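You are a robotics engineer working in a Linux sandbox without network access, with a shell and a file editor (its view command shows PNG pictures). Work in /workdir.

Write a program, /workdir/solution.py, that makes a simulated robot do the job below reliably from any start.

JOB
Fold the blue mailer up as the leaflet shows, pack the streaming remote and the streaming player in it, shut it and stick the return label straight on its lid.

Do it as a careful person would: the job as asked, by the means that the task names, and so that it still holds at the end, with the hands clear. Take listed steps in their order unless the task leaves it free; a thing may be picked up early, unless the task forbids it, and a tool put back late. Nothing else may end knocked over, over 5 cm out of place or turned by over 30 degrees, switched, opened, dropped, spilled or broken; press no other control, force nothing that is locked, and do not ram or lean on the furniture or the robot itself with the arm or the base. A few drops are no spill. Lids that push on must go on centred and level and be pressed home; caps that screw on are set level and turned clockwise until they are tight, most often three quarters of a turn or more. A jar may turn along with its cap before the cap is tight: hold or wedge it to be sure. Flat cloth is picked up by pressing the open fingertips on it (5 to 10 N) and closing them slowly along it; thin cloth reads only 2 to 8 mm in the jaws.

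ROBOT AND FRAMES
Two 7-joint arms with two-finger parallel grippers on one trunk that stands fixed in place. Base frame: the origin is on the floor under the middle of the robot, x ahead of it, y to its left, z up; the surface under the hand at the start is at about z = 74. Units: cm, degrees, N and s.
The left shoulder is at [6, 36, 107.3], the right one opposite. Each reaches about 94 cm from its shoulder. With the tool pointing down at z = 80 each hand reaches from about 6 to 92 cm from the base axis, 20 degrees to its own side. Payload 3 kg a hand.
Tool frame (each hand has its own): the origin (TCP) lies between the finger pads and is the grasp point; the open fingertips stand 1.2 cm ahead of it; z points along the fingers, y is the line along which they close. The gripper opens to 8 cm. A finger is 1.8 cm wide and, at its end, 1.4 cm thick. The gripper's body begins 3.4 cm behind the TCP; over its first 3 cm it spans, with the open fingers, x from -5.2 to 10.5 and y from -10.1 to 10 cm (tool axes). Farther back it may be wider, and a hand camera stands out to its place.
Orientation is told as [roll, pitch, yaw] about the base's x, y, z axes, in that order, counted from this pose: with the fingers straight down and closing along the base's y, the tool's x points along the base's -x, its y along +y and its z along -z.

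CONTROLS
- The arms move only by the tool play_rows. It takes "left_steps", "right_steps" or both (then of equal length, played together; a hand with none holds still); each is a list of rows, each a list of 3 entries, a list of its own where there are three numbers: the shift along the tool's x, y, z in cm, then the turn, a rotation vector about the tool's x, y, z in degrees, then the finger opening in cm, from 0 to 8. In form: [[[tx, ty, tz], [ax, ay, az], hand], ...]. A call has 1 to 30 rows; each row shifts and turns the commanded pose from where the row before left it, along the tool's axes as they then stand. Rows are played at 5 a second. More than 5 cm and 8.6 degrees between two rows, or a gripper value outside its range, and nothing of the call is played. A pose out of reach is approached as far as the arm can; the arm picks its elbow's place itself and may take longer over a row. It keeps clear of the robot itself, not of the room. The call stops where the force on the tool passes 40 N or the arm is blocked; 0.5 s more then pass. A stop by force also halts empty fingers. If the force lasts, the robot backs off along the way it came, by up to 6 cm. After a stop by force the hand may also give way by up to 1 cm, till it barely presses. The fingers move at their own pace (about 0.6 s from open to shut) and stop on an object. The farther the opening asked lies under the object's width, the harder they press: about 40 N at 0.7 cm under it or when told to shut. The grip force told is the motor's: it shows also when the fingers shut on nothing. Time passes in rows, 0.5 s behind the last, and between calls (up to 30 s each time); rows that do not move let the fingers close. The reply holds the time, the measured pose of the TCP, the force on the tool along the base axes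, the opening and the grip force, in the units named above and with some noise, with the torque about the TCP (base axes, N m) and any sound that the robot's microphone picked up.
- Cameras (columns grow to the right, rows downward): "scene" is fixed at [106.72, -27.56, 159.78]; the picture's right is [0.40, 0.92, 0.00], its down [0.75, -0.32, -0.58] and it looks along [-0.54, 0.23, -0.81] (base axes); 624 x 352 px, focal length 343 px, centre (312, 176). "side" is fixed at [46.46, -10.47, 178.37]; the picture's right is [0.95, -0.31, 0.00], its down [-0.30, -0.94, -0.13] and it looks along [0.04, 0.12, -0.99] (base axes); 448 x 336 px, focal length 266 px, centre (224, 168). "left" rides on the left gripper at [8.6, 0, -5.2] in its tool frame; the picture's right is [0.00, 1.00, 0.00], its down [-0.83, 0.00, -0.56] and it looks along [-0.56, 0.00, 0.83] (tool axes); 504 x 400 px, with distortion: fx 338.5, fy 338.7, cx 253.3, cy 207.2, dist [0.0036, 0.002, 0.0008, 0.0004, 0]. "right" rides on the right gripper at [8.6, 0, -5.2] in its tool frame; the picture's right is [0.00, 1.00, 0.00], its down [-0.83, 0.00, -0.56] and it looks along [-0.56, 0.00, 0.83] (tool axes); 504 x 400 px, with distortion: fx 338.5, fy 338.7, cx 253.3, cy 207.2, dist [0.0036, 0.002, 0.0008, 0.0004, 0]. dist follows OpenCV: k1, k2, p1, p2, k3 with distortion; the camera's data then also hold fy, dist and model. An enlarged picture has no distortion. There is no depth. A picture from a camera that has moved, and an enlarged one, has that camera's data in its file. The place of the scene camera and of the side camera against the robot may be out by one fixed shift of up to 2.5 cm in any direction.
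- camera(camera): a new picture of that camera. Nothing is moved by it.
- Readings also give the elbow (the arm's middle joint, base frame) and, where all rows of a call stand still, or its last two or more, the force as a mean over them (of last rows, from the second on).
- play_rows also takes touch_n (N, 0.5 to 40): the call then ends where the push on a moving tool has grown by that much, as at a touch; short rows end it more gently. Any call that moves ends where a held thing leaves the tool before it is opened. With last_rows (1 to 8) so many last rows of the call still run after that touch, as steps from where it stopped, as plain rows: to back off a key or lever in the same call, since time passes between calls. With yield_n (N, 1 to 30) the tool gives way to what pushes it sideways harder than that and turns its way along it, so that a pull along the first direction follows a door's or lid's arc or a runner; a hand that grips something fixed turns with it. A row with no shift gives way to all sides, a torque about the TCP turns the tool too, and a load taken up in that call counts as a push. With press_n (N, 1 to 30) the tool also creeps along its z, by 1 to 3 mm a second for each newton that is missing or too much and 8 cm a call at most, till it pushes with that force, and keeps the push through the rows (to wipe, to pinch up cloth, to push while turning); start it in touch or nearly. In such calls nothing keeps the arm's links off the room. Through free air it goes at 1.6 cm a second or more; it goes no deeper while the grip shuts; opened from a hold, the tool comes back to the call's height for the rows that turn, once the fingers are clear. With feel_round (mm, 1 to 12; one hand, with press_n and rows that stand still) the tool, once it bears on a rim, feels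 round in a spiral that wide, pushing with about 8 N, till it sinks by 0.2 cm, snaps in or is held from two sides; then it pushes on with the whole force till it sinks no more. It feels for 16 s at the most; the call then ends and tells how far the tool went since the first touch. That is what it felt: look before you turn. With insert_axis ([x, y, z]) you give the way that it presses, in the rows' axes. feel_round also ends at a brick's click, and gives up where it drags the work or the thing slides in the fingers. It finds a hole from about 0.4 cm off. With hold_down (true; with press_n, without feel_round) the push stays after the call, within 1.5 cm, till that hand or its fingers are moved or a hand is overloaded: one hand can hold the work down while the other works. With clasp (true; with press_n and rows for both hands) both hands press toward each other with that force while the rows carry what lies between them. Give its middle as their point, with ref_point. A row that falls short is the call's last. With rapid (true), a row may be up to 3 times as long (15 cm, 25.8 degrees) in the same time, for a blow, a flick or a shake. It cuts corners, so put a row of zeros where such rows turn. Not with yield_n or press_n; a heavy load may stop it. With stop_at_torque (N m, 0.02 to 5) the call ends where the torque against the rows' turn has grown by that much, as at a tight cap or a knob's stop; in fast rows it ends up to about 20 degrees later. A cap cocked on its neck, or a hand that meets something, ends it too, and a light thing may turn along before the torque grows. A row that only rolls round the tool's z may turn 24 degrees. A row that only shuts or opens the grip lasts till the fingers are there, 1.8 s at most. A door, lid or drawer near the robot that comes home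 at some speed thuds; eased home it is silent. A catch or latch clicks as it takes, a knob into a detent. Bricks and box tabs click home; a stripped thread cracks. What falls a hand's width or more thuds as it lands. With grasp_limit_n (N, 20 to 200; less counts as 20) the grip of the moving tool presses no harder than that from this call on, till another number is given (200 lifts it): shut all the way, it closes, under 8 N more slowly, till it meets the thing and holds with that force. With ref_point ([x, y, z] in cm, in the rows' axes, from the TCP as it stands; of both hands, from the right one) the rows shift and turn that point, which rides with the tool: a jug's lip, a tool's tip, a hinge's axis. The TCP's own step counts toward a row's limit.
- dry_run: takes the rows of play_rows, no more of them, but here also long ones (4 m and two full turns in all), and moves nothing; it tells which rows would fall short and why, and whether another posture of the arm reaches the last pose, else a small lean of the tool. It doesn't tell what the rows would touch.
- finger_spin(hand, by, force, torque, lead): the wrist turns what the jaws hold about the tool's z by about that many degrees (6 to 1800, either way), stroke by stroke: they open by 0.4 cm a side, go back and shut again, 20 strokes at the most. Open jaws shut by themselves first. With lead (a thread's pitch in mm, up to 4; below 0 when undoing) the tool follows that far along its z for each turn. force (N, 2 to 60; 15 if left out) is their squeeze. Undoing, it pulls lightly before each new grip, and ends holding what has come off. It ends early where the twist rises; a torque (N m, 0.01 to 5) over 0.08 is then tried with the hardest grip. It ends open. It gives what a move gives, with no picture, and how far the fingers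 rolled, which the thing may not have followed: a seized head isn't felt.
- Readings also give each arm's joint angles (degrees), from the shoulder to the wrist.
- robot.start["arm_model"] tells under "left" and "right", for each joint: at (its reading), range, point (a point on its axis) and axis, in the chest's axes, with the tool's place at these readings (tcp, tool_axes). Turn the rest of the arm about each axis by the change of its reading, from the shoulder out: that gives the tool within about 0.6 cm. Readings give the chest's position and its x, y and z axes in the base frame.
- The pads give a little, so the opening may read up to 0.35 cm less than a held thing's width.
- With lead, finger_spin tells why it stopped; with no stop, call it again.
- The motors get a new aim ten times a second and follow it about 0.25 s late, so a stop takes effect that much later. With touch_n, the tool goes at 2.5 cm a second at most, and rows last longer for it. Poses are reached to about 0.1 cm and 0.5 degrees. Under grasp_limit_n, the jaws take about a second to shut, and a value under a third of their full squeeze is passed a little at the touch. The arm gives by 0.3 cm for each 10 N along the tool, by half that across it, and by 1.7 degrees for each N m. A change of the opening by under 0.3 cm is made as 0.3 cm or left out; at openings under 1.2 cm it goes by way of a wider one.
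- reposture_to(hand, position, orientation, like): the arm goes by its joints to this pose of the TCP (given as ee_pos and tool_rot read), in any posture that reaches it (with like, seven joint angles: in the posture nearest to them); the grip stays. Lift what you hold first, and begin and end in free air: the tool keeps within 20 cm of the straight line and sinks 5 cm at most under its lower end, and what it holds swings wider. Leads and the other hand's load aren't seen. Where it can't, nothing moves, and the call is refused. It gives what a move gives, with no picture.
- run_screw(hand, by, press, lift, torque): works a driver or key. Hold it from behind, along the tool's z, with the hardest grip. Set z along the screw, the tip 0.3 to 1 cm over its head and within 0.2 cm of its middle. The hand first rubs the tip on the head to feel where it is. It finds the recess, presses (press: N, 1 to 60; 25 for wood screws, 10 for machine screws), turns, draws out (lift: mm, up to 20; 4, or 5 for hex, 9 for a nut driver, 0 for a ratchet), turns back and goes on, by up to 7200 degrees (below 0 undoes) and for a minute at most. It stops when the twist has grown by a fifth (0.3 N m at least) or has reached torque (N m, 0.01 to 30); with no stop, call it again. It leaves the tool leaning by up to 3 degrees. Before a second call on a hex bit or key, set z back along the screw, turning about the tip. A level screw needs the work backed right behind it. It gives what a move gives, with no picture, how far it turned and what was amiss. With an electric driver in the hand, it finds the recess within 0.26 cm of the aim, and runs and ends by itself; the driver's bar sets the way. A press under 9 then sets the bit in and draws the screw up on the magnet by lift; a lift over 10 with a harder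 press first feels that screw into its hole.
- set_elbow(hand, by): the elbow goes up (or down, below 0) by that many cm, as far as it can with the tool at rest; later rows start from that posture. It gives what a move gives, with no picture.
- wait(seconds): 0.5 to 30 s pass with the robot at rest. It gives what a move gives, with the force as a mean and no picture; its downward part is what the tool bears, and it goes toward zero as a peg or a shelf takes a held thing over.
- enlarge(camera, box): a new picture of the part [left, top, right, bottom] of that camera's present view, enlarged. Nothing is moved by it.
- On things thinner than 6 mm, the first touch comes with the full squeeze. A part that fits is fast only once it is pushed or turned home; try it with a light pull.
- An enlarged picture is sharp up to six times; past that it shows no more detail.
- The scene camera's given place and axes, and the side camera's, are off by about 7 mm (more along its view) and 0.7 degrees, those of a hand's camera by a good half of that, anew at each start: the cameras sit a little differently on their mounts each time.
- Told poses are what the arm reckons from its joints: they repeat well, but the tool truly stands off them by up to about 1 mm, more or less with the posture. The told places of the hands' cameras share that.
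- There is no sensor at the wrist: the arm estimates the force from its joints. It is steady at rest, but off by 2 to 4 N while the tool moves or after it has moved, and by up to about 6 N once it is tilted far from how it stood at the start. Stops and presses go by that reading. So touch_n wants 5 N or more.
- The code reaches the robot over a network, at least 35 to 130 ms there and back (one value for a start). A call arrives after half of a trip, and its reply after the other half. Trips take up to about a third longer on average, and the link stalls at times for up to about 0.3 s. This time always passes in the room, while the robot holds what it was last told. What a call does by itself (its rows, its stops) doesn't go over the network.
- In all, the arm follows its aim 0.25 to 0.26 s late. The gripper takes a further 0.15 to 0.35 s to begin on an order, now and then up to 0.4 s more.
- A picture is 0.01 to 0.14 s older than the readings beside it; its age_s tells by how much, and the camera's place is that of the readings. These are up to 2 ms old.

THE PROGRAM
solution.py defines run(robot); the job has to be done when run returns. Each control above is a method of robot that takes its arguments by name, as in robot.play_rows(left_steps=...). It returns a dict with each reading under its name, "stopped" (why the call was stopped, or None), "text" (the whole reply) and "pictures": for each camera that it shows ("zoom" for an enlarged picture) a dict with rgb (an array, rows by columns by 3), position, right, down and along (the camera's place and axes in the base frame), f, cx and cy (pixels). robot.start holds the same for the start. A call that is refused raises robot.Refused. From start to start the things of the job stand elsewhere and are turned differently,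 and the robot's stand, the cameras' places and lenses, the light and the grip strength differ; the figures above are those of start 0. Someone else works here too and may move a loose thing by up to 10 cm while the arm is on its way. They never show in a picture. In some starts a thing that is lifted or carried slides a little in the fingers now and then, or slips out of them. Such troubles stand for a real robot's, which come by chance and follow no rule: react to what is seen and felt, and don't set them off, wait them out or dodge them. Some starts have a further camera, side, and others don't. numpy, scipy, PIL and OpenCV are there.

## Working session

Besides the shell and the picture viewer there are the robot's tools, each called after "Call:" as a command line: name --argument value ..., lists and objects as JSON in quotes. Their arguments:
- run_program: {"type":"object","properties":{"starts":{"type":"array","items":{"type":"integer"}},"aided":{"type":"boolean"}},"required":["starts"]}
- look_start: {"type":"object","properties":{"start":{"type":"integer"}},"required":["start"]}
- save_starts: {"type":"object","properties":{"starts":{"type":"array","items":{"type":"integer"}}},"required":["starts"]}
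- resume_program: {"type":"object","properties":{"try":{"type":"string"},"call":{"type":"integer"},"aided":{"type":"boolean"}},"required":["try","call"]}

Start 0 reads:
t: 0.0
left_ee_pos: [49.09, 35.63, 100.27]
left_tool_rot: [0.0, 0.0, 0.1]
left_contact_force: [0.0, 0.0, 0.0]
left_ft_torque: [0.0, 0.0, 0.0]
left_gripper_width: 8.0
left_grasp_force: 0.0
left_joint angles: [-1.9, -14.8, 2.4, 145.8, 0.8, 49.0, -0.1]
left_elbow: [5.9, 35.71, 140.0]
right_ee_pos: [50.71, -13.6, 104.14]
right_tool_rot: [0.0, 0.0, 0.1]
right_contact_force: [0.0, 0.0, 0.0]
right_ft_torque: [0.0, 0.0, 0.0]
right_gripper_width: 8.0
right_grasp_force: 0.1
right_joint angles: [21.1, -6.2, 5.4, 130.4, 0.7, 55.8, 26.0]
right_elbow: [10.18, -33.6, 139.6]
chest position: [0.0, -0.0, 107.3]
chest axes: [[1.0, 0.0004, 0.0], [-0.0004, 1.0, 0.0], [0.0, 0.0, 1.0]]
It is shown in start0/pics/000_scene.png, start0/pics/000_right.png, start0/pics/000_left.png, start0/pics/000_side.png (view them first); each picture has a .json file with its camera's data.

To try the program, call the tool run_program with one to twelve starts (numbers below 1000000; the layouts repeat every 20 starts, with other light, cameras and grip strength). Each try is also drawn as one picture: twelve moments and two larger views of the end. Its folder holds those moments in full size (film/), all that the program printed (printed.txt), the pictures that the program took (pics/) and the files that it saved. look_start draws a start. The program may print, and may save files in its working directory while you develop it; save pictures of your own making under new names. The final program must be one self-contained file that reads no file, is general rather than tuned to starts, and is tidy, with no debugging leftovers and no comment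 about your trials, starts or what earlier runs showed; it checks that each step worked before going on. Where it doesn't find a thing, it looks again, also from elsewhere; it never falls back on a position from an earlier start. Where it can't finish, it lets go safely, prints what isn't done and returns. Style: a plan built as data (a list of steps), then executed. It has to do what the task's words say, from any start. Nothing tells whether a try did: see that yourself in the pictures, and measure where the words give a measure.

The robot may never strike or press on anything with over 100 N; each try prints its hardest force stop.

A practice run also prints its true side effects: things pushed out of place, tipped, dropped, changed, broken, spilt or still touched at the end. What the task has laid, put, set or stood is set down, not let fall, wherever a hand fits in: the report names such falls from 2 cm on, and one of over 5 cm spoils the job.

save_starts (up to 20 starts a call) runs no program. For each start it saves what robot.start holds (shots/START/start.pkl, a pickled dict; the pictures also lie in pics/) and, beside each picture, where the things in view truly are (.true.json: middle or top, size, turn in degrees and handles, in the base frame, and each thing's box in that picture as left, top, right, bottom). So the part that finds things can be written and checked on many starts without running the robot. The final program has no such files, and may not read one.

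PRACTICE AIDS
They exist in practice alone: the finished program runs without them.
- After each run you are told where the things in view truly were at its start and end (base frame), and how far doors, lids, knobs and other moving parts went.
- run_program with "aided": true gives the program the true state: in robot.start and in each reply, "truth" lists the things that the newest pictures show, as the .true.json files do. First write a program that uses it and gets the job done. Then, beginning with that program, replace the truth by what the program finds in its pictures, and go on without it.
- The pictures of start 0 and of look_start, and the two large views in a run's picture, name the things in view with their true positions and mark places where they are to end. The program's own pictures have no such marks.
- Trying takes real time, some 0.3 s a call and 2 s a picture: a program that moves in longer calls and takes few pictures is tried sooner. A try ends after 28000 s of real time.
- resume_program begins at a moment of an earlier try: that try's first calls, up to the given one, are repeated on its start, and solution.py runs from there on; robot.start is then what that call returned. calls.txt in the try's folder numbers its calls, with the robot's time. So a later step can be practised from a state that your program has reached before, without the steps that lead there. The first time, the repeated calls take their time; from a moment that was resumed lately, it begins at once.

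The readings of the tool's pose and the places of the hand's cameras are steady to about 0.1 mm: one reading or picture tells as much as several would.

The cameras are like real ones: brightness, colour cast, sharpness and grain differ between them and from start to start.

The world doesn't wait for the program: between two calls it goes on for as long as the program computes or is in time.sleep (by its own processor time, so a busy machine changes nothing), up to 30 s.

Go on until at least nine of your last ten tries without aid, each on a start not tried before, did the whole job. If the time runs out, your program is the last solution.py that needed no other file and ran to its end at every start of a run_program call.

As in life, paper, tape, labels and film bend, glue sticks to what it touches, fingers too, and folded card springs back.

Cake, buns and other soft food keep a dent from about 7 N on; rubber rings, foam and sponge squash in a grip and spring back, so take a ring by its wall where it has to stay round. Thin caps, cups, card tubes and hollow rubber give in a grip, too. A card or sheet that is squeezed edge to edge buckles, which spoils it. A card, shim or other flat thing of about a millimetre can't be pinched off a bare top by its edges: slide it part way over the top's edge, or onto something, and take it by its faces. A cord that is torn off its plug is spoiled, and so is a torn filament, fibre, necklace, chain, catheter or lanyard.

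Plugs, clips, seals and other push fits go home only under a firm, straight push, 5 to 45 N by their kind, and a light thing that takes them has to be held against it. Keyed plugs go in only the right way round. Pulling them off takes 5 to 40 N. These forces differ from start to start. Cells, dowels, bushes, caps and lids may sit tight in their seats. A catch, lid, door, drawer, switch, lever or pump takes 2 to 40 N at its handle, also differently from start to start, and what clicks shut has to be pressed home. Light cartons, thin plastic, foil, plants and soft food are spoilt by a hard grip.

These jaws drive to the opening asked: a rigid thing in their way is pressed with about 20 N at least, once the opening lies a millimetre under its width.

```bash
cd /workdir; ls -laR . | head -50; cat start0/pics/*.json; nproc; free -g; python3 -V; pip list 2>/dev/null
```

```text
.:
total 16
drwxr-xr-x  4 agent agent 4096 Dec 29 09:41 .
drwxr-xr-x 22 root  root  4096 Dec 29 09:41 ..
drwxr-xr-x  2 agent agent 4096 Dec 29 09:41 pics
drwxr-xr-x  3 agent agent 4096 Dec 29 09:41 start0

./pics:
total 8
drwxr-xr-x 2 agent agent 4096 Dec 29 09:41 .
drwxr-xr-x 4 agent agent 4096 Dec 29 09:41 ..

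./start0:
total 12
drwxr-xr-x 3 agent agent 4096 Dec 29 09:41 .
drwxr-xr-x 4 agent agent 4096 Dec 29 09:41 ..
drwxr-xr-x 2 agent agent 4096 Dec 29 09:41 pics

./start0/pics:
total 1164
drwxr-xr-x 2 agent agent   4096 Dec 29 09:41 .
drwxr-xr-x 3 agent agent   4096 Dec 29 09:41 ..
-rw-r--r-- 1 agent agent    270 Jan  1  1970 000_left.json
-rw-r--r-- 1 agent agent 281266 Jan  1  1970 000_left.png
-rw-r--r-- 1 agent agent    272 Jan  1  1970 000_right.json
-rw-r--r-- 1 agent agent 297115 Jan  1  1970 000_right.png
-rw-r--r-- 1 agent agent    196 Jan  1  1970 000_scene.json
-rw-r--r-- 1 agent agent 351446 Jan  1  1970 000_scene.png
-rw-r--r-- 1 agent agent    195 Jan  1  1970 000_side.json
-rw-r--r-- 1 agent agent 232208 Jan  1  1970 000_side.png
{"position": [40.49, 35.65, 105.45], "right": [-0.0011, 1.0, -0.0016], "down": [0.8277, 0.0018, 0.5611], "along": [0.5611, -0.0007, -0.8277], "f": 338.5, "cx": 253.3, "cy": 207.2, "fy": 338.7, "dist": [0.0036, 0.002, 0.0008, 0.0004, 0], "model": "radial", "age_s": 0.08}{"position": [42.05, -13.62, 109.32], "right": [-0.0005, 1.0, -0.0019], "down": [0.8274, 0.0014, 0.5616], "along": [0.5616, -0.0013, -0.8274], "f": 338.5, "cx": 253.3, "cy": 207.2, "fy": 338.7, "dist": [0.0036, 0.002, 0.0008, 0.0004, 0], "model": "radial", "age_s": 0.078}{"position": [106.72, -27.56, 159.78], "right": [0.3964, 0.9181, 0.0], "down": [0.7459, -0.3221, -0.583], "along": [-0.5353, 0.2311, -0.8125], "f": 343.2, "cx": 312.0, "cy": 176.0, "age_s": 0.095}{"position": [46.46, -10.47, 178.37], "right": [0.9519, -0.3064, 0.0], "down": [-0.3038, -0.9438, -0.1306], "along": [0.04, 0.1243, -0.9914], "f": 265.5, "cx": 224.0, "cy": 168.0, "age_s": 0.094}2
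               total        used        free      shared  buff/cache   available
Mem:               3           0           3           0           0           3
Swap:              0           0           0
Python 3.13.15
```

View /workdir/start0/pics/000_scene.png

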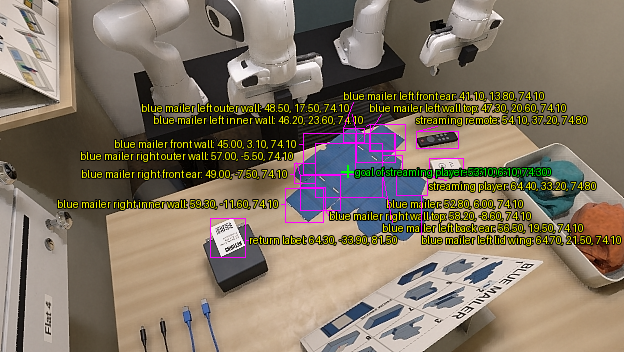

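View /workdir/start0/pics/000_right.png

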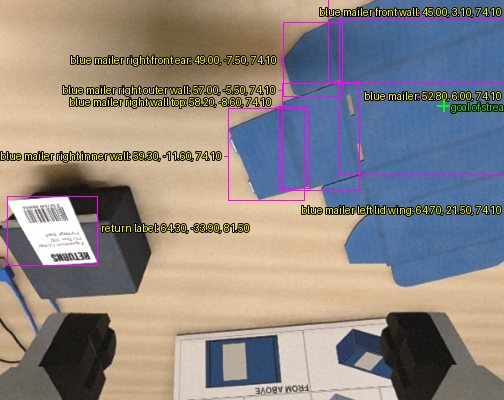

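View /workdir/start0/pics/000_left.png

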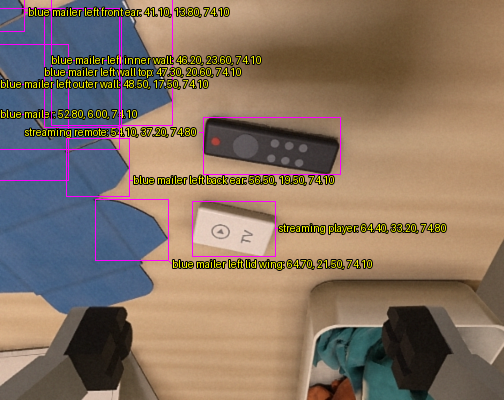

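View /workdir/start0/pics/000_side.png

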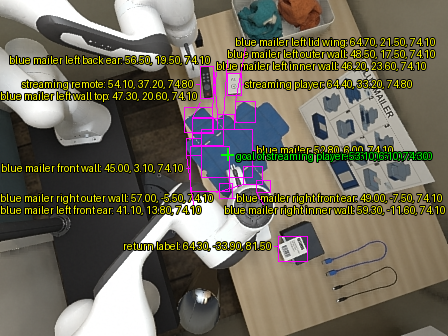

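Call:
save_starts --starts '[0,1,2,3,4,5,6,7,8,9,10,11,12,13,14,15,16,17,18,19]'

```text
shots/0: start.pkl, pics/000_scene.true.json, pics/000_right.true.json, pics/000_left.true.json, pics/000_side.true.json
shots/1: start.pkl, pics/000_scene.true.json, pics/000_right.true.json, pics/000_left.true.json, pics/000_side.true.json
shots/2: start.pkl, pics/000_scene.true.json, pics/000_right.true.json, pics/000_left.true.json, pics/000_side.true.json
shots/3: start.pkl, pics/000_scene.true.json, pics/000_right.true.json, pics/000_left.true.json, pics/000_side.true.json
shots/4: start.pkl, pics/000_scene.true.json, pics/000_right.true.json, pics/000_left.true.json, pics/000_side.true.json
shots/5: start.pkl, pics/000_scene.true.json, pics/000_right.true.json, pics/000_left.true.json, pics/000_side.true.json
shots/6: start.pkl, pics/000_scene.true.json, pics/000_right.true.json, pics/000_left.true.json, pics/000_side.true.json
shots/7: start.pkl, pics/000_scene.true.json, pics/000_right.true.json, pics/000_left.true.json, pics/000_side.true.json
shots/8: start.pkl, pics/000_scene.true.json, pics/000_right.true.json, pics/000_left.true.json, pics/000_side.true.json
shots/9: start.pkl, pics/000_scene.true.json, pics/000_right.true.json, pics/000_left.true.json, pics/000_side.true.json
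shots/10: start.pkl, pics/000_scene.true.json, pics/000_right.true.json, pics/000_left.true.json, pics/000_side.true.json
shots/11: start.pkl, pics/000_scene.true.json, pics/000_right.true.json, pics/000_left.true.json, pics/000_side.true.json
shots/12: start.pkl, pics/000_scene.true.json, pics/000_right.true.json, pics/000_left.true.json, pics/000_side.true.json
shots/13: start.pkl, pics/000_scene.true.json, pics/000_right.true.json, pics/000_left.true.json, pics/000_side.true.json
shots/14: start.pkl, pics/000_scene.true.json, pics/000_right.true.json, pics/000_left.true.json, pics/000_side.true.json
shots/15: start.pkl, pics/000_scene.true.json, pics/000_right.true.json, pics/000_left.true.json, pics/000_side.true.json
shots/16: start.pkl, pics/000_scene.true.json, pics/000_right.true.json, pics/000_left.true.json, pics/000_side.true.json
shots/17: start.pkl, pics/000_scene.true.json, pics/000_right.true.json, pics/000_left.true.json, pics/000_side.true.json
shots/18: start.pkl, pics/000_scene.true.json, pics/000_right.true.json, pics/000_left.true.json, pics/000_side.true.json
shots/19: start.pkl, pics/000_scene.true.json, pics/000_right.true.json, pics/000_left.true.json, pics/000_side.true.json
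```

```bash
cd /workdir; ls shots/0 shots/0/pics; cat shots/0/pics/000_scene.true.json; echo; cat shots/0/pics/000_side.true.json; python3 -c "
import pickle
d=pickle.load(open('shots/0/start.pkl','rb'))
for k,v in d.items():
    if k!='pictures': print(k,':',v)
for k,v in d['pictures'].items(): print(k,{a:(b if a!='rgb' else b.shape) for a,b in v.items()})
"; python3 -c "import cv2,scipy,numpy,PIL;print(cv2.__version__,scipy.__version__,numpy.__version__,PIL.__version__)"; python3 -c "import matplotlib; print(matplotlib.__version__)"; python3 -c "import mujoco"
```

```text
shots/0:
pics
start.pkl

shots/0/pics:
000_left.json
000_left.png
000_left.true.json
000_right.json
000_right.png
000_right.true.json
000_scene.json
000_scene.png
000_scene.true.json
000_side.json
000_side.png
000_side.true.json
{"time_s": 0.0, "things": [{"name": "blue mailer", "centre": [52.8, 6.0, 74.1], "size": [18.6, 10.8, 0.3], "yaw": -70.0, "tilt": 0, "foot_top_z": [74.0, 74.3], "box": [315, 143, 382, 197]}, {"name": "streaming remote", "centre": [54.1, 37.2, 74.8], "size": [3.6, 13.2, 1.6], "yaw": 170.0, "tilt": 0, "foot_top_z": [74.0, 75.6], "box": [416, 131, 458, 148]}, {"name": "blue mailer inside", "top": [53.1, 6.1, 74.3], "size": [14.2, 8.1], "yaw": -70.0}, {"name": "streaming player", "centre": [64.4, 33.2, 74.8], "size": [5.2, 8.8, 1.7], "yaw": 165.0, "tilt": 0, "foot_top_z": [74.0, 75.7], "box": [429, 158, 463, 176]}, {"name": "return label", "centre": [64.3, -33.9, 81.5], "size": [6.0, 8.5, 0.0], "yaw": -85.0, "tilt": 0, "foot_top_z": [81.4, 81.6], "box": [210, 218, 245, 257]}, {"name": "blue mailer left inner wall", "centre": [46.2, 23.6, 74.1], "handles": [[45.5, 25.6, 74.1]], "moves": "turns", "axis": [0.94, 0.35, 0.0], "pivot": [47.2, 20.9, 74.1], "now": 0.0, "shut_open": [90.0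, 0.0], "box": [370, 124, 405, 150]}, {"name": "blue mailer left wall top", "centre": [47.3, 20.6, 74.1], "moves": "turns", "axis": [0.94, 0.35, 0.0], "pivot": [47.4, 20.3, 74.1], "now": 0.0, "shut_open": [90.0, 0.0], "box": [369, 133, 394, 151]}, {"name": "blue mailer right front ear", "centre": [49.0, -7.5, 74.1], "handles": [[50.0, -9.1, 74.1]], "moves": "turns", "axis": [-0.94, -0.35, 0.0], "pivot": [48.0, -5.4, 74.1], "now": -0.0, "shut_open": [90.0, 0.0], "box": [294, 163, 315, 183]}, {"name": "blue mailer right inner wall", "centre": [59.3, -11.6, 74.1], "handles": [[60.1, -13.6, 74.1]], "moves": "turns", "axis": [-0.94, -0.35, 0.0], "pivot": [58.3, -8.9, 74.1], "now": 0.0, "shut_open": [90.0, 0.0], "box": [285, 188, 323, 222]}, {"name": "blue mailer right wall top", "centre": [58.2, -8.6, 74.1], "moves": "turns", "axis": [-0.94, -0.35, 0.0], "pivot": [58.1, -8.3, 74.1], "now": 0.0, "shut_open": [90.0, 0.0], "box": [300, 187, 325, 210]}, {"name": "blue mailer left back ear", "centre": [56.5, 19.5, 74.1], "handles": [[55.5, 21.1, 74.1]], "moves": "turns", "axis": [0.94, 0.35, 0.0], "pivot": [57.5, 17.4, 74.1], "now": 0.0, "shut_open": [90.0, 0.0], "box": [382, 155, 402, 173]}, {"name": "blue mailer right outer wall", "centre": [57.0, -5.5, 74.1], "moves": "turns", "axis": [-0.94, -0.35, 0.0], "pivot": [56.0, -2.7, 74.1], "now": -0.0, "shut_open": [90.0, 0.0], "box": [300, 175, 340, 210]}, {"name": "blue mailer left outer wall", "centre": [48.5, 17.5, 74.1], "moves": "turns", "axis": [0.94, 0.35, 0.0], "pivot": [49.5, 14.7, 74.1], "now": -0.0, "shut_open": [90.0, 0.0], "box": [356, 133, 395, 162]}, {"name": "blue mailer left lid wing", "centre": [64.7, 21.5, 74.1], "handles": [[65.0, 23.8, 74.1]], "moves": "turns", "axis": [0.94, 0.35, 0.0], "pivot": [65.2, 19.4, 74.1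], "now": 0.0, "shut_open": [90.0, 0.0], "box": [396, 173, 427, 195]}, {"name": "blue mailer front wall", "centre": [45.0, 3.1, 74.1], "moves": "turns", "axis": [-0.35, 0.94, 0.0], "pivot": [47.7, 4.1, 74.1], "now": 0.0, "shut_open": [90.0, 0.0], "box": [303, 133, 355, 174]}, {"name": "blue mailer left front ear", "centre": [41.1, 13.8, 74.1], "handles": [[40.8, 15.6, 74.1]], "moves": "turns", "axis": [0.94, 0.35, 0.0], "pivot": [41.7, 11.5, 74.1], "now": -0.0, "shut_open": [90.0, 0.0], "box": [343, 128, 364, 142]}]}
{"time_s": 0.0, "things": [{"name": "blue mailer", "centre": [52.8, 6.0, 74.1], "size": [18.6, 10.8, 0.3], "yaw": -70.0, "tilt": 0, "foot_top_z": [74.0, 74.3], "box": [201, 129, 252, 177]}, {"name": "streaming remote", "centre": [54.1, 37.2, 74.8], "size": [3.6, 13.2, 1.6], "yaw": 170.0, "tilt": 0, "foot_top_z": [74.0, 75.6], "box": [200, 66, 213, 98]}, {"name": "blue mailer inside", "top": [53.1, 6.1, 74.3], "size": [14.2, 8.1], "yaw": -70.0}, {"name": "streaming player", "centre": [64.4, 33.2, 74.8], "size": [5.2, 8.8, 1.7], "yaw": 165.0, "tilt": 0, "foot_top_z": [74.0, 75.7], "box": [227, 73, 241, 95]}, {"name": "return label", "centre": [64.3, -33.9, 81.5], "size": [6.0, 8.5, 0.0], "yaw": -85.0, "tilt": 0, "foot_top_z": [81.4, 81.6], "box": [278, 236, 307, 261]}, {"name": "blue mailer left inner wall", "centre": [46.2, 23.6, 74.1], "handles": [[45.5, 25.6, 74.1]], "moves": "turns", "axis": [0.94, 0.35, 0.0], "pivot": [47.2, 20.9, 74.1], "now": 0.0, "shut_open": [90.0, 0.0], "box": [184, 107, 212, 132]}, {"name": "blue mailer left wall top", "centre": [47.3, 20.6, 74.1], "moves": "turns", "axis": [0.94, 0.35, 0.0], "pivot": [47.4, 20.3, 74.1], "now": 0.0, "shut_open": [90.0, 0.0], "box": [192, 117, 213, 133]}, {"name": "blue mailer right front ear", "centre":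 [49.0, -7.5, 74.1], "handles": [[50.0, -9.1, 74.1]], "moves": "turns", "axis": [-0.94, -0.35, 0.0], "pivot": [48.0, -5.4, 74.1], "now": -0.0, "shut_open": [90.0, 0.0], "box": [219, 183, 232, 198]}, {"name": "blue mailer right inner wall", "centre": [59.3, -11.6, 74.1], "handles": [[60.1, -13.6, 74.1]], "moves": "turns", "axis": [-0.94, -0.35, 0.0], "pivot": [58.3, -8.9, 74.1], "now": 0.0, "shut_open": [90.0, 0.0], "box": [256, 180, 270, 192]}, {"name": "blue mailer right wall top", "centre": [58.2, -8.6, 74.1], "moves": "turns", "axis": [-0.94, -0.35, 0.0], "pivot": [58.1, -8.3, 74.1], "now": 0.0, "shut_open": [90.0, 0.0]}, {"name": "blue mailer left back ear", "centre": [56.5, 19.5, 74.1], "handles": [[55.5, 21.1, 74.1]], "moves": "turns", "axis": [0.94, 0.35, 0.0], "pivot": [57.5, 17.4, 74.1], "now": 0.0, "shut_open": [90.0, 0.0], "box": [217, 114, 234, 129]}, {"name": "blue mailer right outer wall", "centre": [57.0, -5.5, 74.1], "moves": "turns", "axis": [-0.94, -0.35, 0.0], "pivot": [56.0, -2.7, 74.1], "now": -0.0, "shut_open": [90.0, 0.0], "box": [243, 166, 262, 184]}, {"name": "blue mailer left outer wall", "centre": [48.5, 17.5, 74.1], "moves": "turns", "axis": [0.94, 0.35, 0.0], "pivot": [49.5, 14.7, 74.1], "now": -0.0, "shut_open": [90.0, 0.0], "box": [192, 118, 223, 145]}, {"name": "blue mailer left lid wing", "centre": [64.7, 21.5, 74.1], "handles": [[65.0, 23.8, 74.1]], "moves": "turns", "axis": [0.94, 0.35, 0.0], "pivot": [65.2, 19.4, 74.1], "now": 0.0, "shut_open": [90.0, 0.0], "box": [235, 101, 255, 122]}, {"name": "blue mailer front wall", "centre": [45.0, 3.1, 74.1], "moves": "turns", "axis": [-0.35, 0.94, 0.0], "pivot": [47.7, 4.1, 74.1], "now": 0.0, "shut_open": [90.0, 0.0], "box": [190, 146, 229, 191]}, {"name": "blue mailer left front ear", "centre":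 [41.1, 13.8, 74.1], "handles": [[40.8, 15.6, 74.1]], "moves": "turns", "axis": [0.94, 0.35, 0.0], "pivot": [41.7, 11.5, 74.1], "now": -0.0, "shut_open": [90.0, 0.0], "box": [186, 138, 201, 155]}]}stopped : None
text : t: 0.0
left_ee_pos: [49.09, 35.63, 100.27]
left_tool_rot: [0.0, 0.0, 0.1]
left_contact_force: [0.0, 0.0, 0.0]
left_ft_torque: [0.0, 0.0, 0.0]
left_gripper_width: 8.0
left_grasp_force: 0.0
left_joint angles: [-1.9, -14.8, 2.4, 145.8, 0.8, 49.0, -0.1]
left_elbow: [5.9, 35.71, 140.0]
right_ee_pos: [50.71, -13.6, 104.14]
right_tool_rot: [0.0, 0.0, 0.1]
right_contact_force: [0.0, 0.0, 0.0]
right_ft_torque: [0.0, 0.0, 0.0]
right_gripper_width: 8.0
right_grasp_force: 0.1
right_joint angles: [21.1, -6.2, 5.4, 130.4, 0.7, 55.8, 26.0]
right_elbow: [10.18, -33.6, 139.6]
chest position: [0.0, -0.0, 107.3]
chest axes: [[1.0, 0.0004, 0.0], [-0.0004, 1.0, 0.0], [0.0, 0.0, 1.0]]
t : 0.0
left_ee_pos : [49.09, 35.63, 100.27]
left_tool_rot : [0.0, 0.0, 0.1]
left_contact_force : [0.0, 0.0, 0.0]
left_ft_torque : [0.0, 0.0, 0.0]
left_gripper_width : 8.0
left_grasp_force : 0.0
left_joint angles : [-1.9, -14.8, 2.4, 145.8, 0.8, 49.0, -0.1]
left_elbow : [5.9, 35.71, 140.0]
right_ee_pos : [50.71, -13.6, 104.14]
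right_tool_rot : [0.0, 0.0, 0.1]
right_contact_force : [0.0, 0.0, 0.0]
right_ft_torque : [0.0, 0.0, 0.0]
right_gripper_width : 8.0
right_grasp_force : 0.1
right_joint angles : [21.1, -6.2, 5.4, 130.4, 0.7, 55.8, 26.0]
right_elbow : [10.18, -33.6, 139.6]
chest position : [0.0, -0.0, 107.3]
chest axes : [[1.0, 0.0004, 0.0], [-0.0004, 1.0, 0.0], [0.0, 0.0, 1.0]]
arm_model : {'left': {'at': [-1.93, -14.77, 2.42, 145.77, 0.82, 49.02, -0.06], 'range': [[-164.0, 164.0], [-99.0, 99.0], [-164.0, 164.0], [6.0, 174.0], [-164.0, 164.0], [-33.0, 179.0], [-209.0, 119.0]], 'point': [[6.0, 36.0, 0.0], [6.0, 36.0, 0.0], [-2.05, 35.73, 30.56], [5.92, 35.65, 32.66], [40.31, 35.6, 13.68], [40.31, 35.6, 13.68], [49.11, 35.62, 2.98]], 'axis': [[0.0, 0.0, -1.0], [-0.0336, 0.9994, 0.0], [0.2548, 0.0086, -0.9669], [0.0073, 0.9999, 0.0108], [-0.7546, -0.0016, 0.6562], [-0.0021, 1.0, 0.0], [0.0005, 0.0, 1.0]], 'slides': [False, False, False, False, False, False, False], 'tcp': [49.1, 35.62, -7.02], 'tool_axes': [[-1.0, -0.0011, 0.0005], [-0.0011, 1.0, 0.0], [-0.0005, 0.0, -1.0]]}, 'right': {'at': [21.09, -6.22, 5.41, 130.37, 0.7, 55.84, 26.03], 'range': [[-164.0, 164.0], [-99.0, 99.0], [-164.0, 164.0], [6.0, 174.0], [-164.0, 164.0], [-33.0, 179.0], [-209.0, 119.0]], 'point': [[6.0, -36.0, 0.0], [6.0, -36.0, 0.0], [2.8, -37.23, 31.41], [10.14, -33.57, 32.3], [42.8, -17.48, 17.56], [42.8, -17.48, 17.56], [50.7, -13.61, 6.86]], 'axis': [[0.0, 0.0, 1.0], [-0.3598, 0.933, 0.0], [-0.1012, -0.039, 0.9941], [-0.4457, 0.8951, -0.0102], [0.7432, 0.3636, -0.5617], [-0.4396, 0.8982, -0.0001], [-0.0001, -0.0002, -1.0]], 'slides': [False, False, False, False, False, False, False], 'tcp': [50.7, -13.62, -3.14], 'tool_axes': [[-1.0, -0.0007, 0.0001], [-0.0007, 1.0, -0.0002], [-0.0001, -0.0002, -1.0]]}}
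scene {'position': array([106.72, -27.56, 159.78]), 'right': array([0.3964, 0.9181, 0.    ]), 'down': array([ 0.7459, -0.3221, -0.583 ]), 'along': array([-0.5353,  0.2311, -0.8125]), 'f': 343.2, 'cx': 312.0, 'cy': 176.0, 'age_s': 0.095, 'rgb': (352, 624, 3)}
right {'position': array([ 42.05, -13.62, 109.32]), 'right': array([-5.0e-04,  1.0e+00, -1.9e-03]), 'down': array([0.8274, 0.0014, 0.5616]), 'along': array([ 0.5616, -0.0013, -0.8274]), 'f': 338.5, 'cx': 253.3, 'cy': 207.2, 'fy': 338.7, 'dist': array([0.0036, 0.002 , 0.0008, 0.0004, 0.    ]), 'model': 'radial', 'age_s': 0.078, 'rgb': (400, 504, 3)}
left {'position': array([ 40.49,  35.65, 105.45]), 'right': array([-0.0011,  1.    , -0.0016]), 'down': array([0.8277, 0.0018, 0.5611]), 'along': array([ 5.611e-01, -7.000e-04, -8.277e-01]), 'f': 338.5, 'cx': 253.3, 'cy': 207.2, 'fy': 338.7, 'dist': array([0.0036, 0.002 , 0.0008, 0.0004, 0.    ]), 'model': 'radial', 'age_s': 0.08, 'rgb': (400, 504, 3)}
side {'position': array([ 46.46, -10.47, 178.37]), 'right': array([ 0.9519, -0.3064,  0.    ]), 'down': array([-0.3038, -0.9438, -0.1306]), 'along': array([ 0.04  ,  0.1243, -0.9914]), 'f': 265.5, 'cx': 224.0, 'cy': 168.0, 'age_s': 0.094, 'rgb': (336, 448, 3)}
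4.12.0 1.16.1 2.3.5 12.3.0Traceback (most recent call last):
  File "<string>", line 1, in <module>
    import matplotlib; print(matplotlib.__version__)
    ^^^^^^^^^^^^^^^^^
ModuleNotFoundError: No module named 'matplotlib'
```

```bash
cd /workdir; python3 -c "
import pickle,numpy as np,cv2,json
ims=[]
for i in range(20):
    d=pickle.load(open(f'shots/{i}/start.pkl','rb'))
    im=d['pictures']['scene']['rgb']
    print(i,list(d['pictures']),im.shape,d['pictures']['scene']['position'],d['left_ee_pos'],d['right_ee_pos'],d['chest position'])
    im=cv2.resize(im,(624,352)); cv2.putText(im,str(i),(5,25),0,1,(255,255,0),2); ims.append(im)
    T={}
    for c in d['pictures']:
        for t in json.load(open(f'shots/{i}/pics/000_{c}.true.json'))['things']: T[t['name']]=t
    for n in ['blue mailer','streaming remote','streaming player','return label']:
        t=T.get(n)
        if t: print('    ',n,t['centre'],t['size'],t['yaw'])
    print('    ',[n for n in T if not n.startswith('blue')])
import os; os.makedirs('v',exist_ok=True)
for k in range(2):
    rows=[np.hstack(ims[k*10+j*2:k*10+j*2+2]) for j in range(5)]
    cv2.imwrite(f'v/all{k}.png',np.vstack(rows)[...,::-1])
"
```

```text
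0 ['scene', 'right', 'left', 'side'] (352, 624, 3) [106.72 -27.56 159.78] [49.09, 35.63, 100.27] [50.71, -13.6, 104.14] [0.0, -0.0, 107.3]
     blue mailer [52.8, 6.0, 74.1] [18.6, 10.8, 0.3] -70.0
     streaming remote [54.1, 37.2, 74.8] [3.6, 13.2, 1.6] 170.0
     streaming player [64.4, 33.2, 74.8] [5.2, 8.8, 1.7] 165.0
     return label [64.3, -33.9, 81.5] [6.0, 8.5, 0.0] -85.0
     ['streaming remote', 'streaming player', 'return label']
1 ['scene', 'right', 'left', 'side'] (352, 624, 3) [ 97.98  19.37 157.52] [55.92, 34.51, 99.23] [60.39, -11.67, 104.34] [0.02, -0.01, 107.29]
     blue mailer [44.9, 0.5, 74.1] [18.6, 10.8, 0.3] -106.0
     streaming remote [42.2, 32.7, 74.8] [3.6, 13.2, 1.6] -138.0
     streaming player [54.8, 36.5, 74.8] [5.2, 8.8, 1.7] -20.0
     return label [51.5, -31.8, 81.5] [6.0, 8.5, 0.0] -64.0
     ['streaming remote', 'streaming player', 'return label', 'label feeder', 'teal t-shirt', 'mailer leaflet']
2 ['scene', 'right', 'left', 'side'] (352, 624, 3) [ 88.12  49.59 144.37] [53.42, 18.71, 102.91] [43.97, -31.25, 104.5] [0.0, 0.01, 107.29]
     blue mailer [47.0, -14.4, 74.1] [18.6, 10.8, 0.3] -114.0
     streaming remote [47.8, 19.7, 74.8] [3.6, 13.2, 1.6] -15.0
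     streaming player [64.2, 20.4, 74.8] [5.2, 8.8, 1.7] 121.0
     return label [50.6, -45.5, 81.5] [6.0, 8.5, 0.0] -94.0
     ['streaming remote', 'streaming player', 'return label', 'label feeder']
3 ['scene', 'right', 'left', 'side'] (352, 624, 3) [ 87.86 -46.35 165.77] [44.65, 30.51, 100.09] [56.1, -19.68, 107.75] [-0.0, 0.0, 107.3]
     blue mailer [55.6, 0.8, 74.1] [18.6, 10.8, 0.3] -84.0
     streaming remote [54.1, 37.5, 74.8] [3.6, 13.2, 1.6] 101.0
     streaming player [68.0, 29.6, 74.8] [5.2, 8.8, 1.7] 149.0
     return label [56.8, -30.2, 81.5] [6.0, 8.5, 0.0] -67.0
     ['streaming remote', 'streaming player', 'return label', 'label feeder']
4 ['scene', 'right', 'left', 'side'] (352, 624, 3) [101.83  46.83 149.99] [51.8, 22.76, 97.72] [45.88, -26.79, 105.42] [0.01, -0.01, 107.3]
     blue mailer [58.1, -12.6, 74.1] [18.6, 10.8, 0.3] -106.0
     streaming remote [57.1, 28.4, 74.8] [3.6, 13.2, 1.6] 11.0
     streaming player [66.8, 21.1, 74.8] [5.2, 8.8, 1.7] -173.0
     return label [61.4, -36.8, 81.5] [6.0, 8.5, 0.0] -116.0
     ['streaming remote', 'streaming player', 'return label', 'label feeder']
5 ['scene', 'right', 'left', 'side'] (352, 624, 3) [105.73 -29.31 164.31] [61.78, 26.34, 104.25] [58.41, -14.82, 100.53] [-0.0, 0.0, 107.29]
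     blue mailer [57.1, 1.3, 74.1] [18.6, 10.8, 0.3] -107.0
     streaming remote [55.5, 28.3, 74.8] [3.6, 13.2, 1.6] 64.0
     streaming player [68.0, 27.9, 74.8] [5.2, 8.8, 1.7] 154.0
     return label [60.6, -35.7, 81.5] [6.0, 8.5, 0.0] -55.0
     ['streaming remote', 'streaming player', 'return label', 'label feeder']
6 ['scene', 'right', 'left', 'side'] (352, 624, 3) [ 87.53  35.88 158.01] [48.21, 5.38, 100.17] [56.43, -38.99, 97.98] [-0.01, 0.01, 107.31]
     blue mailer [59.4, -23.2, 74.1] [18.6, 10.8, 0.3] -102.0
     streaming remote [57.5, 18.6, 74.8] [3.6, 13.2, 1.6] 78.0
     streaming player [75.7, 21.1, 74.8] [5.2, 8.8, 1.7] -93.0
     return label [65.6, -50.1, 81.5] [6.0, 8.5, 0.0] -75.0
     ['streaming remote', 'streaming player', 'return label', 'label feeder']
7 ['scene', 'right', 'left', 'side'] (352, 624, 3) [ 98.99 -45.19 164.08] [58.79, 32.38, 100.63] [56.35, -21.64, 99.84] [-0.01, 0.01, 107.31]
     blue mailer [53.7, -3.8, 74.1] [18.6, 10.8, 0.3] -103.0
     streaming remote [53.0, 31.3, 74.8] [3.6, 13.2, 1.6] 104.0
     streaming player [68.0, 20.6, 74.8] [5.2, 8.8, 1.7] -133.0
     return label [64.5, -38.7, 81.5] [6.0, 8.5, 0.0] -74.0
     ['streaming remote', 'streaming player', 'return label', 'label feeder']
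8 ['scene', 'right', 'left', 'side'] (352, 624, 3) [102.79  46.29 150.33] [67.14, 17.55, 108.46] [62.82, -27.27, 99.67] [0.01, -0.0, 107.32]
     blue mailer [57.3, -11.6, 74.1] [18.6, 10.8, 0.3] -51.0
     streaming remote [54.0, 29.2, 74.8] [3.6, 13.2, 1.6] -96.0
     streaming player [64.3, 16.0, 74.8] [5.2, 8.8, 1.7] -5.0
     return label [63.4, -43.9, 81.5] [6.0, 8.5, 0.0] -93.0
     ['streaming remote', 'streaming player', 'return label', 'label feeder']
9 ['scene', 'right', 'left', 'side'] (352, 624, 3) [ 65.09  75.64 141.5 ] [50.73, 22.0, 103.63] [55.4, -24.57, 104.61] [-0.01, 0.0, 107.3]
     blue mailer [47.2, -4.2, 74.1] [18.6, 10.8, 0.3] -74.0
     streaming remote [53.3, 32.3, 74.8] [3.6, 13.2, 1.6] -76.0
     streaming player [66.3, 29.8, 74.8] [5.2, 8.8, 1.7] 176.0
     return label [52.6, -38.7, 81.5] [6.0, 8.5, 0.0] -112.0
     ['streaming remote', 'streaming player', 'return label', 'label feeder']
10 ['scene', 'right', 'left', 'side'] (352, 624, 3) [ 37.2   69.58 139.25] [62.75, 22.3, 98.1] [48.6, -20.68, 99.94] [0.02, 0.0, 107.3]
     blue mailer [43.6, -6.7, 74.1] [18.6, 10.8, 0.3] -123.0
     streaming remote [37.6, 30.4, 74.8] [3.6, 13.2, 1.6] 104.0
     streaming player [52.0, 26.8, 74.8] [5.2, 8.8, 1.7] -85.0
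     return label [46.1, -36.0, 81.5] [6.0, 8.5, 0.0] -105.0
     ['streaming remote', 'streaming player', 'return label', 'label feeder']
11 ['scene', 'right', 'left', 'side'] (352, 624, 3) [ 10.76  21.14 161.27] [57.07, 20.16, 98.22] [55.84, -32.42, 97.89] [0.01, -0.01, 107.3]
     blue mailer [44.7, -10.8, 74.1] [18.6, 10.8, 0.3] -106.0
     streaming remote [44.3, 20.9, 74.8] [3.6, 13.2, 1.6] -64.0
     streaming player [60.2, 17.0, 74.8] [5.2, 8.8, 1.7] -97.0
     return label [51.8, -43.6, 81.5] [6.0, 8.5, 0.0] -59.0
     ['streaming remote', 'streaming player', 'return label', 'label feeder']
12 ['scene', 'right', 'left', 'side'] (352, 624, 3) [ 98.6   18.91 164.76] [59.72, 25.47, 108.1] [53.72, -25.13, 103.22] [-0.0, 0.01, 107.29]
     blue mailer [55.3, -5.3, 74.1] [18.6, 10.8, 0.3] -87.0
     streaming remote [47.3, 25.4, 74.8] [3.6, 13.2, 1.6] -68.0
     streaming player [65.1, 24.0, 74.8] [5.2, 8.8, 1.7] -109.0
     return label [59.4, -44.0, 81.5] [6.0, 8.5, 0.0] -78.0
     ['streaming remote', 'streaming player', 'return label', 'label feeder']
13 ['scene', 'right', 'left', 'side'] (352, 624, 3) [ 29.67  72.69 146.12] [55.38, 25.92, 97.95] [52.83, -19.76, 108.11] [0.0, 0.0, 107.3]
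     blue mailer [54.5, 0.2, 74.1] [18.6, 10.8, 0.3] -80.0
     streaming remote [47.2, 38.6, 74.8] [3.6, 13.2, 1.6] 169.0
     streaming player [62.5, 30.9, 74.8] [5.2, 8.8, 1.7] 157.0
     return label [51.1, -34.2, 81.5] [6.0, 8.5, 0.0] -105.0
     ['streaming remote', 'streaming player', 'return label', 'label feeder']
14 ['scene', 'right', 'left', 'side'] (352, 624, 3) [102.64 -37.12 164.46] [59.11, 34.53, 99.92] [56.59, -15.32, 105.68] [-0.0, 0.01, 107.29]
     blue mailer [56.1, -2.4, 74.1] [18.6, 10.8, 0.3] -51.0
     streaming remote [53.5, 34.5, 74.8] [3.6, 13.2, 1.6] 5.0
     streaming player [69.4, 33.7, 74.8] [5.2, 8.8, 1.7] 13.0
     return label [61.5, -31.0, 81.5] [6.0, 8.5, 0.0] -74.0
     ['streaming remote', 'streaming player', 'return label', 'label feeder']
15 ['scene', 'right', 'left', 'side'] (352, 624, 3) [ 27.24  73.7  140.71] [56.72, 29.71, 104.34] [55.45, -20.06, 103.87] [0.0, 0.01, 107.3]
     blue mailer [55.8, -1.7, 74.1] [18.6, 10.8, 0.3] -49.0
     streaming remote [53.1, 38.0, 74.8] [3.6, 13.2, 1.6] -94.0
     streaming player [66.1, 33.1, 74.8] [5.2, 8.8, 1.7] -21.0
     return label [57.3, -29.0, 81.5] [6.0, 8.5, 0.0] -105.0
     ['streaming remote', 'streaming player', 'return label', 'label feeder']
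16 ['scene', 'right', 'left', 'side'] (352, 624, 3) [ 40.6   61.58 152.27] [52.82, 17.62, 107.87] [48.81, -21.22, 100.29] [0.02, 0.0, 107.3]
     blue mailer [46.4, -9.3, 74.1] [18.6, 10.8, 0.3] -82.0
     streaming remote [42.2, 25.8, 74.8] [3.6, 13.2, 1.6] 11.0
     streaming player [54.9, 20.8, 74.8] [5.2, 8.8, 1.7] 103.0
     return label [44.9, -43.5, 81.5] [6.0, 8.5, 0.0] -88.0
     ['streaming remote', 'streaming player', 'return label', 'label feeder']
17 ['scene', 'right', 'left', 'side'] (352, 624, 3) [ 30.39  67.57 142.86] [50.2, 17.52, 102.2] [49.19, -24.24, 104.69] [-0.0, -0.01, 107.31]
     blue mailer [43.7, -13.6, 74.2] [18.6, 10.8, 0.3] -36.0
     streaming remote [38.3, 25.6, 74.8] [3.6, 13.2, 1.6] -79.0
     streaming player [52.9, 30.4, 74.8] [5.2, 8.8, 1.7] 9.0
     return label [42.5, -34.2, 81.5] [6.0, 8.5, 0.0] -107.0
     ['streaming remote', 'streaming player', 'return label', 'label feeder']
18 ['scene', 'right', 'left', 'side'] (352, 624, 3) [ 97.19 -42.21 158.29] [60.55, 28.39, 98.87] [55.84, -16.43, 102.41] [-0.0, 0.0, 107.29]
     blue mailer [54.7, -3.6, 74.1] [18.6, 10.8, 0.3] -98.0
     streaming remote [57.0, 30.5, 74.8] [3.6, 13.2, 1.6] -122.0
     streaming player [71.0, 26.7, 74.8] [5.2, 8.8, 1.7] -38.0
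     return label [62.1, -34.3, 81.5] [6.0, 8.5, 0.0] -100.0
     ['streaming remote', 'streaming player', 'return label', 'label feeder']
19 ['scene', 'right', 'left', 'side'] (352, 624, 3) [ 88.09  56.17 149.74] [48.12, 21.99, 101.77] [54.24, -27.84, 105.76] [0.02, 0.0, 107.3]
     blue mailer [58.6, -4.1, 74.1] [18.6, 10.8, 0.3] -99.0
     streaming remote [58.0, 28.8, 74.8] [3.6, 13.2, 1.6] 29.0
     streaming player [75.9, 22.7, 74.8] [5.2, 8.8, 1.7] 177.0
     return label [65.1, -36.7, 81.5] [6.0, 8.5, 0.0] -115.0
     ['streaming remote', 'streaming player', 'return label', 'label feeder']
```

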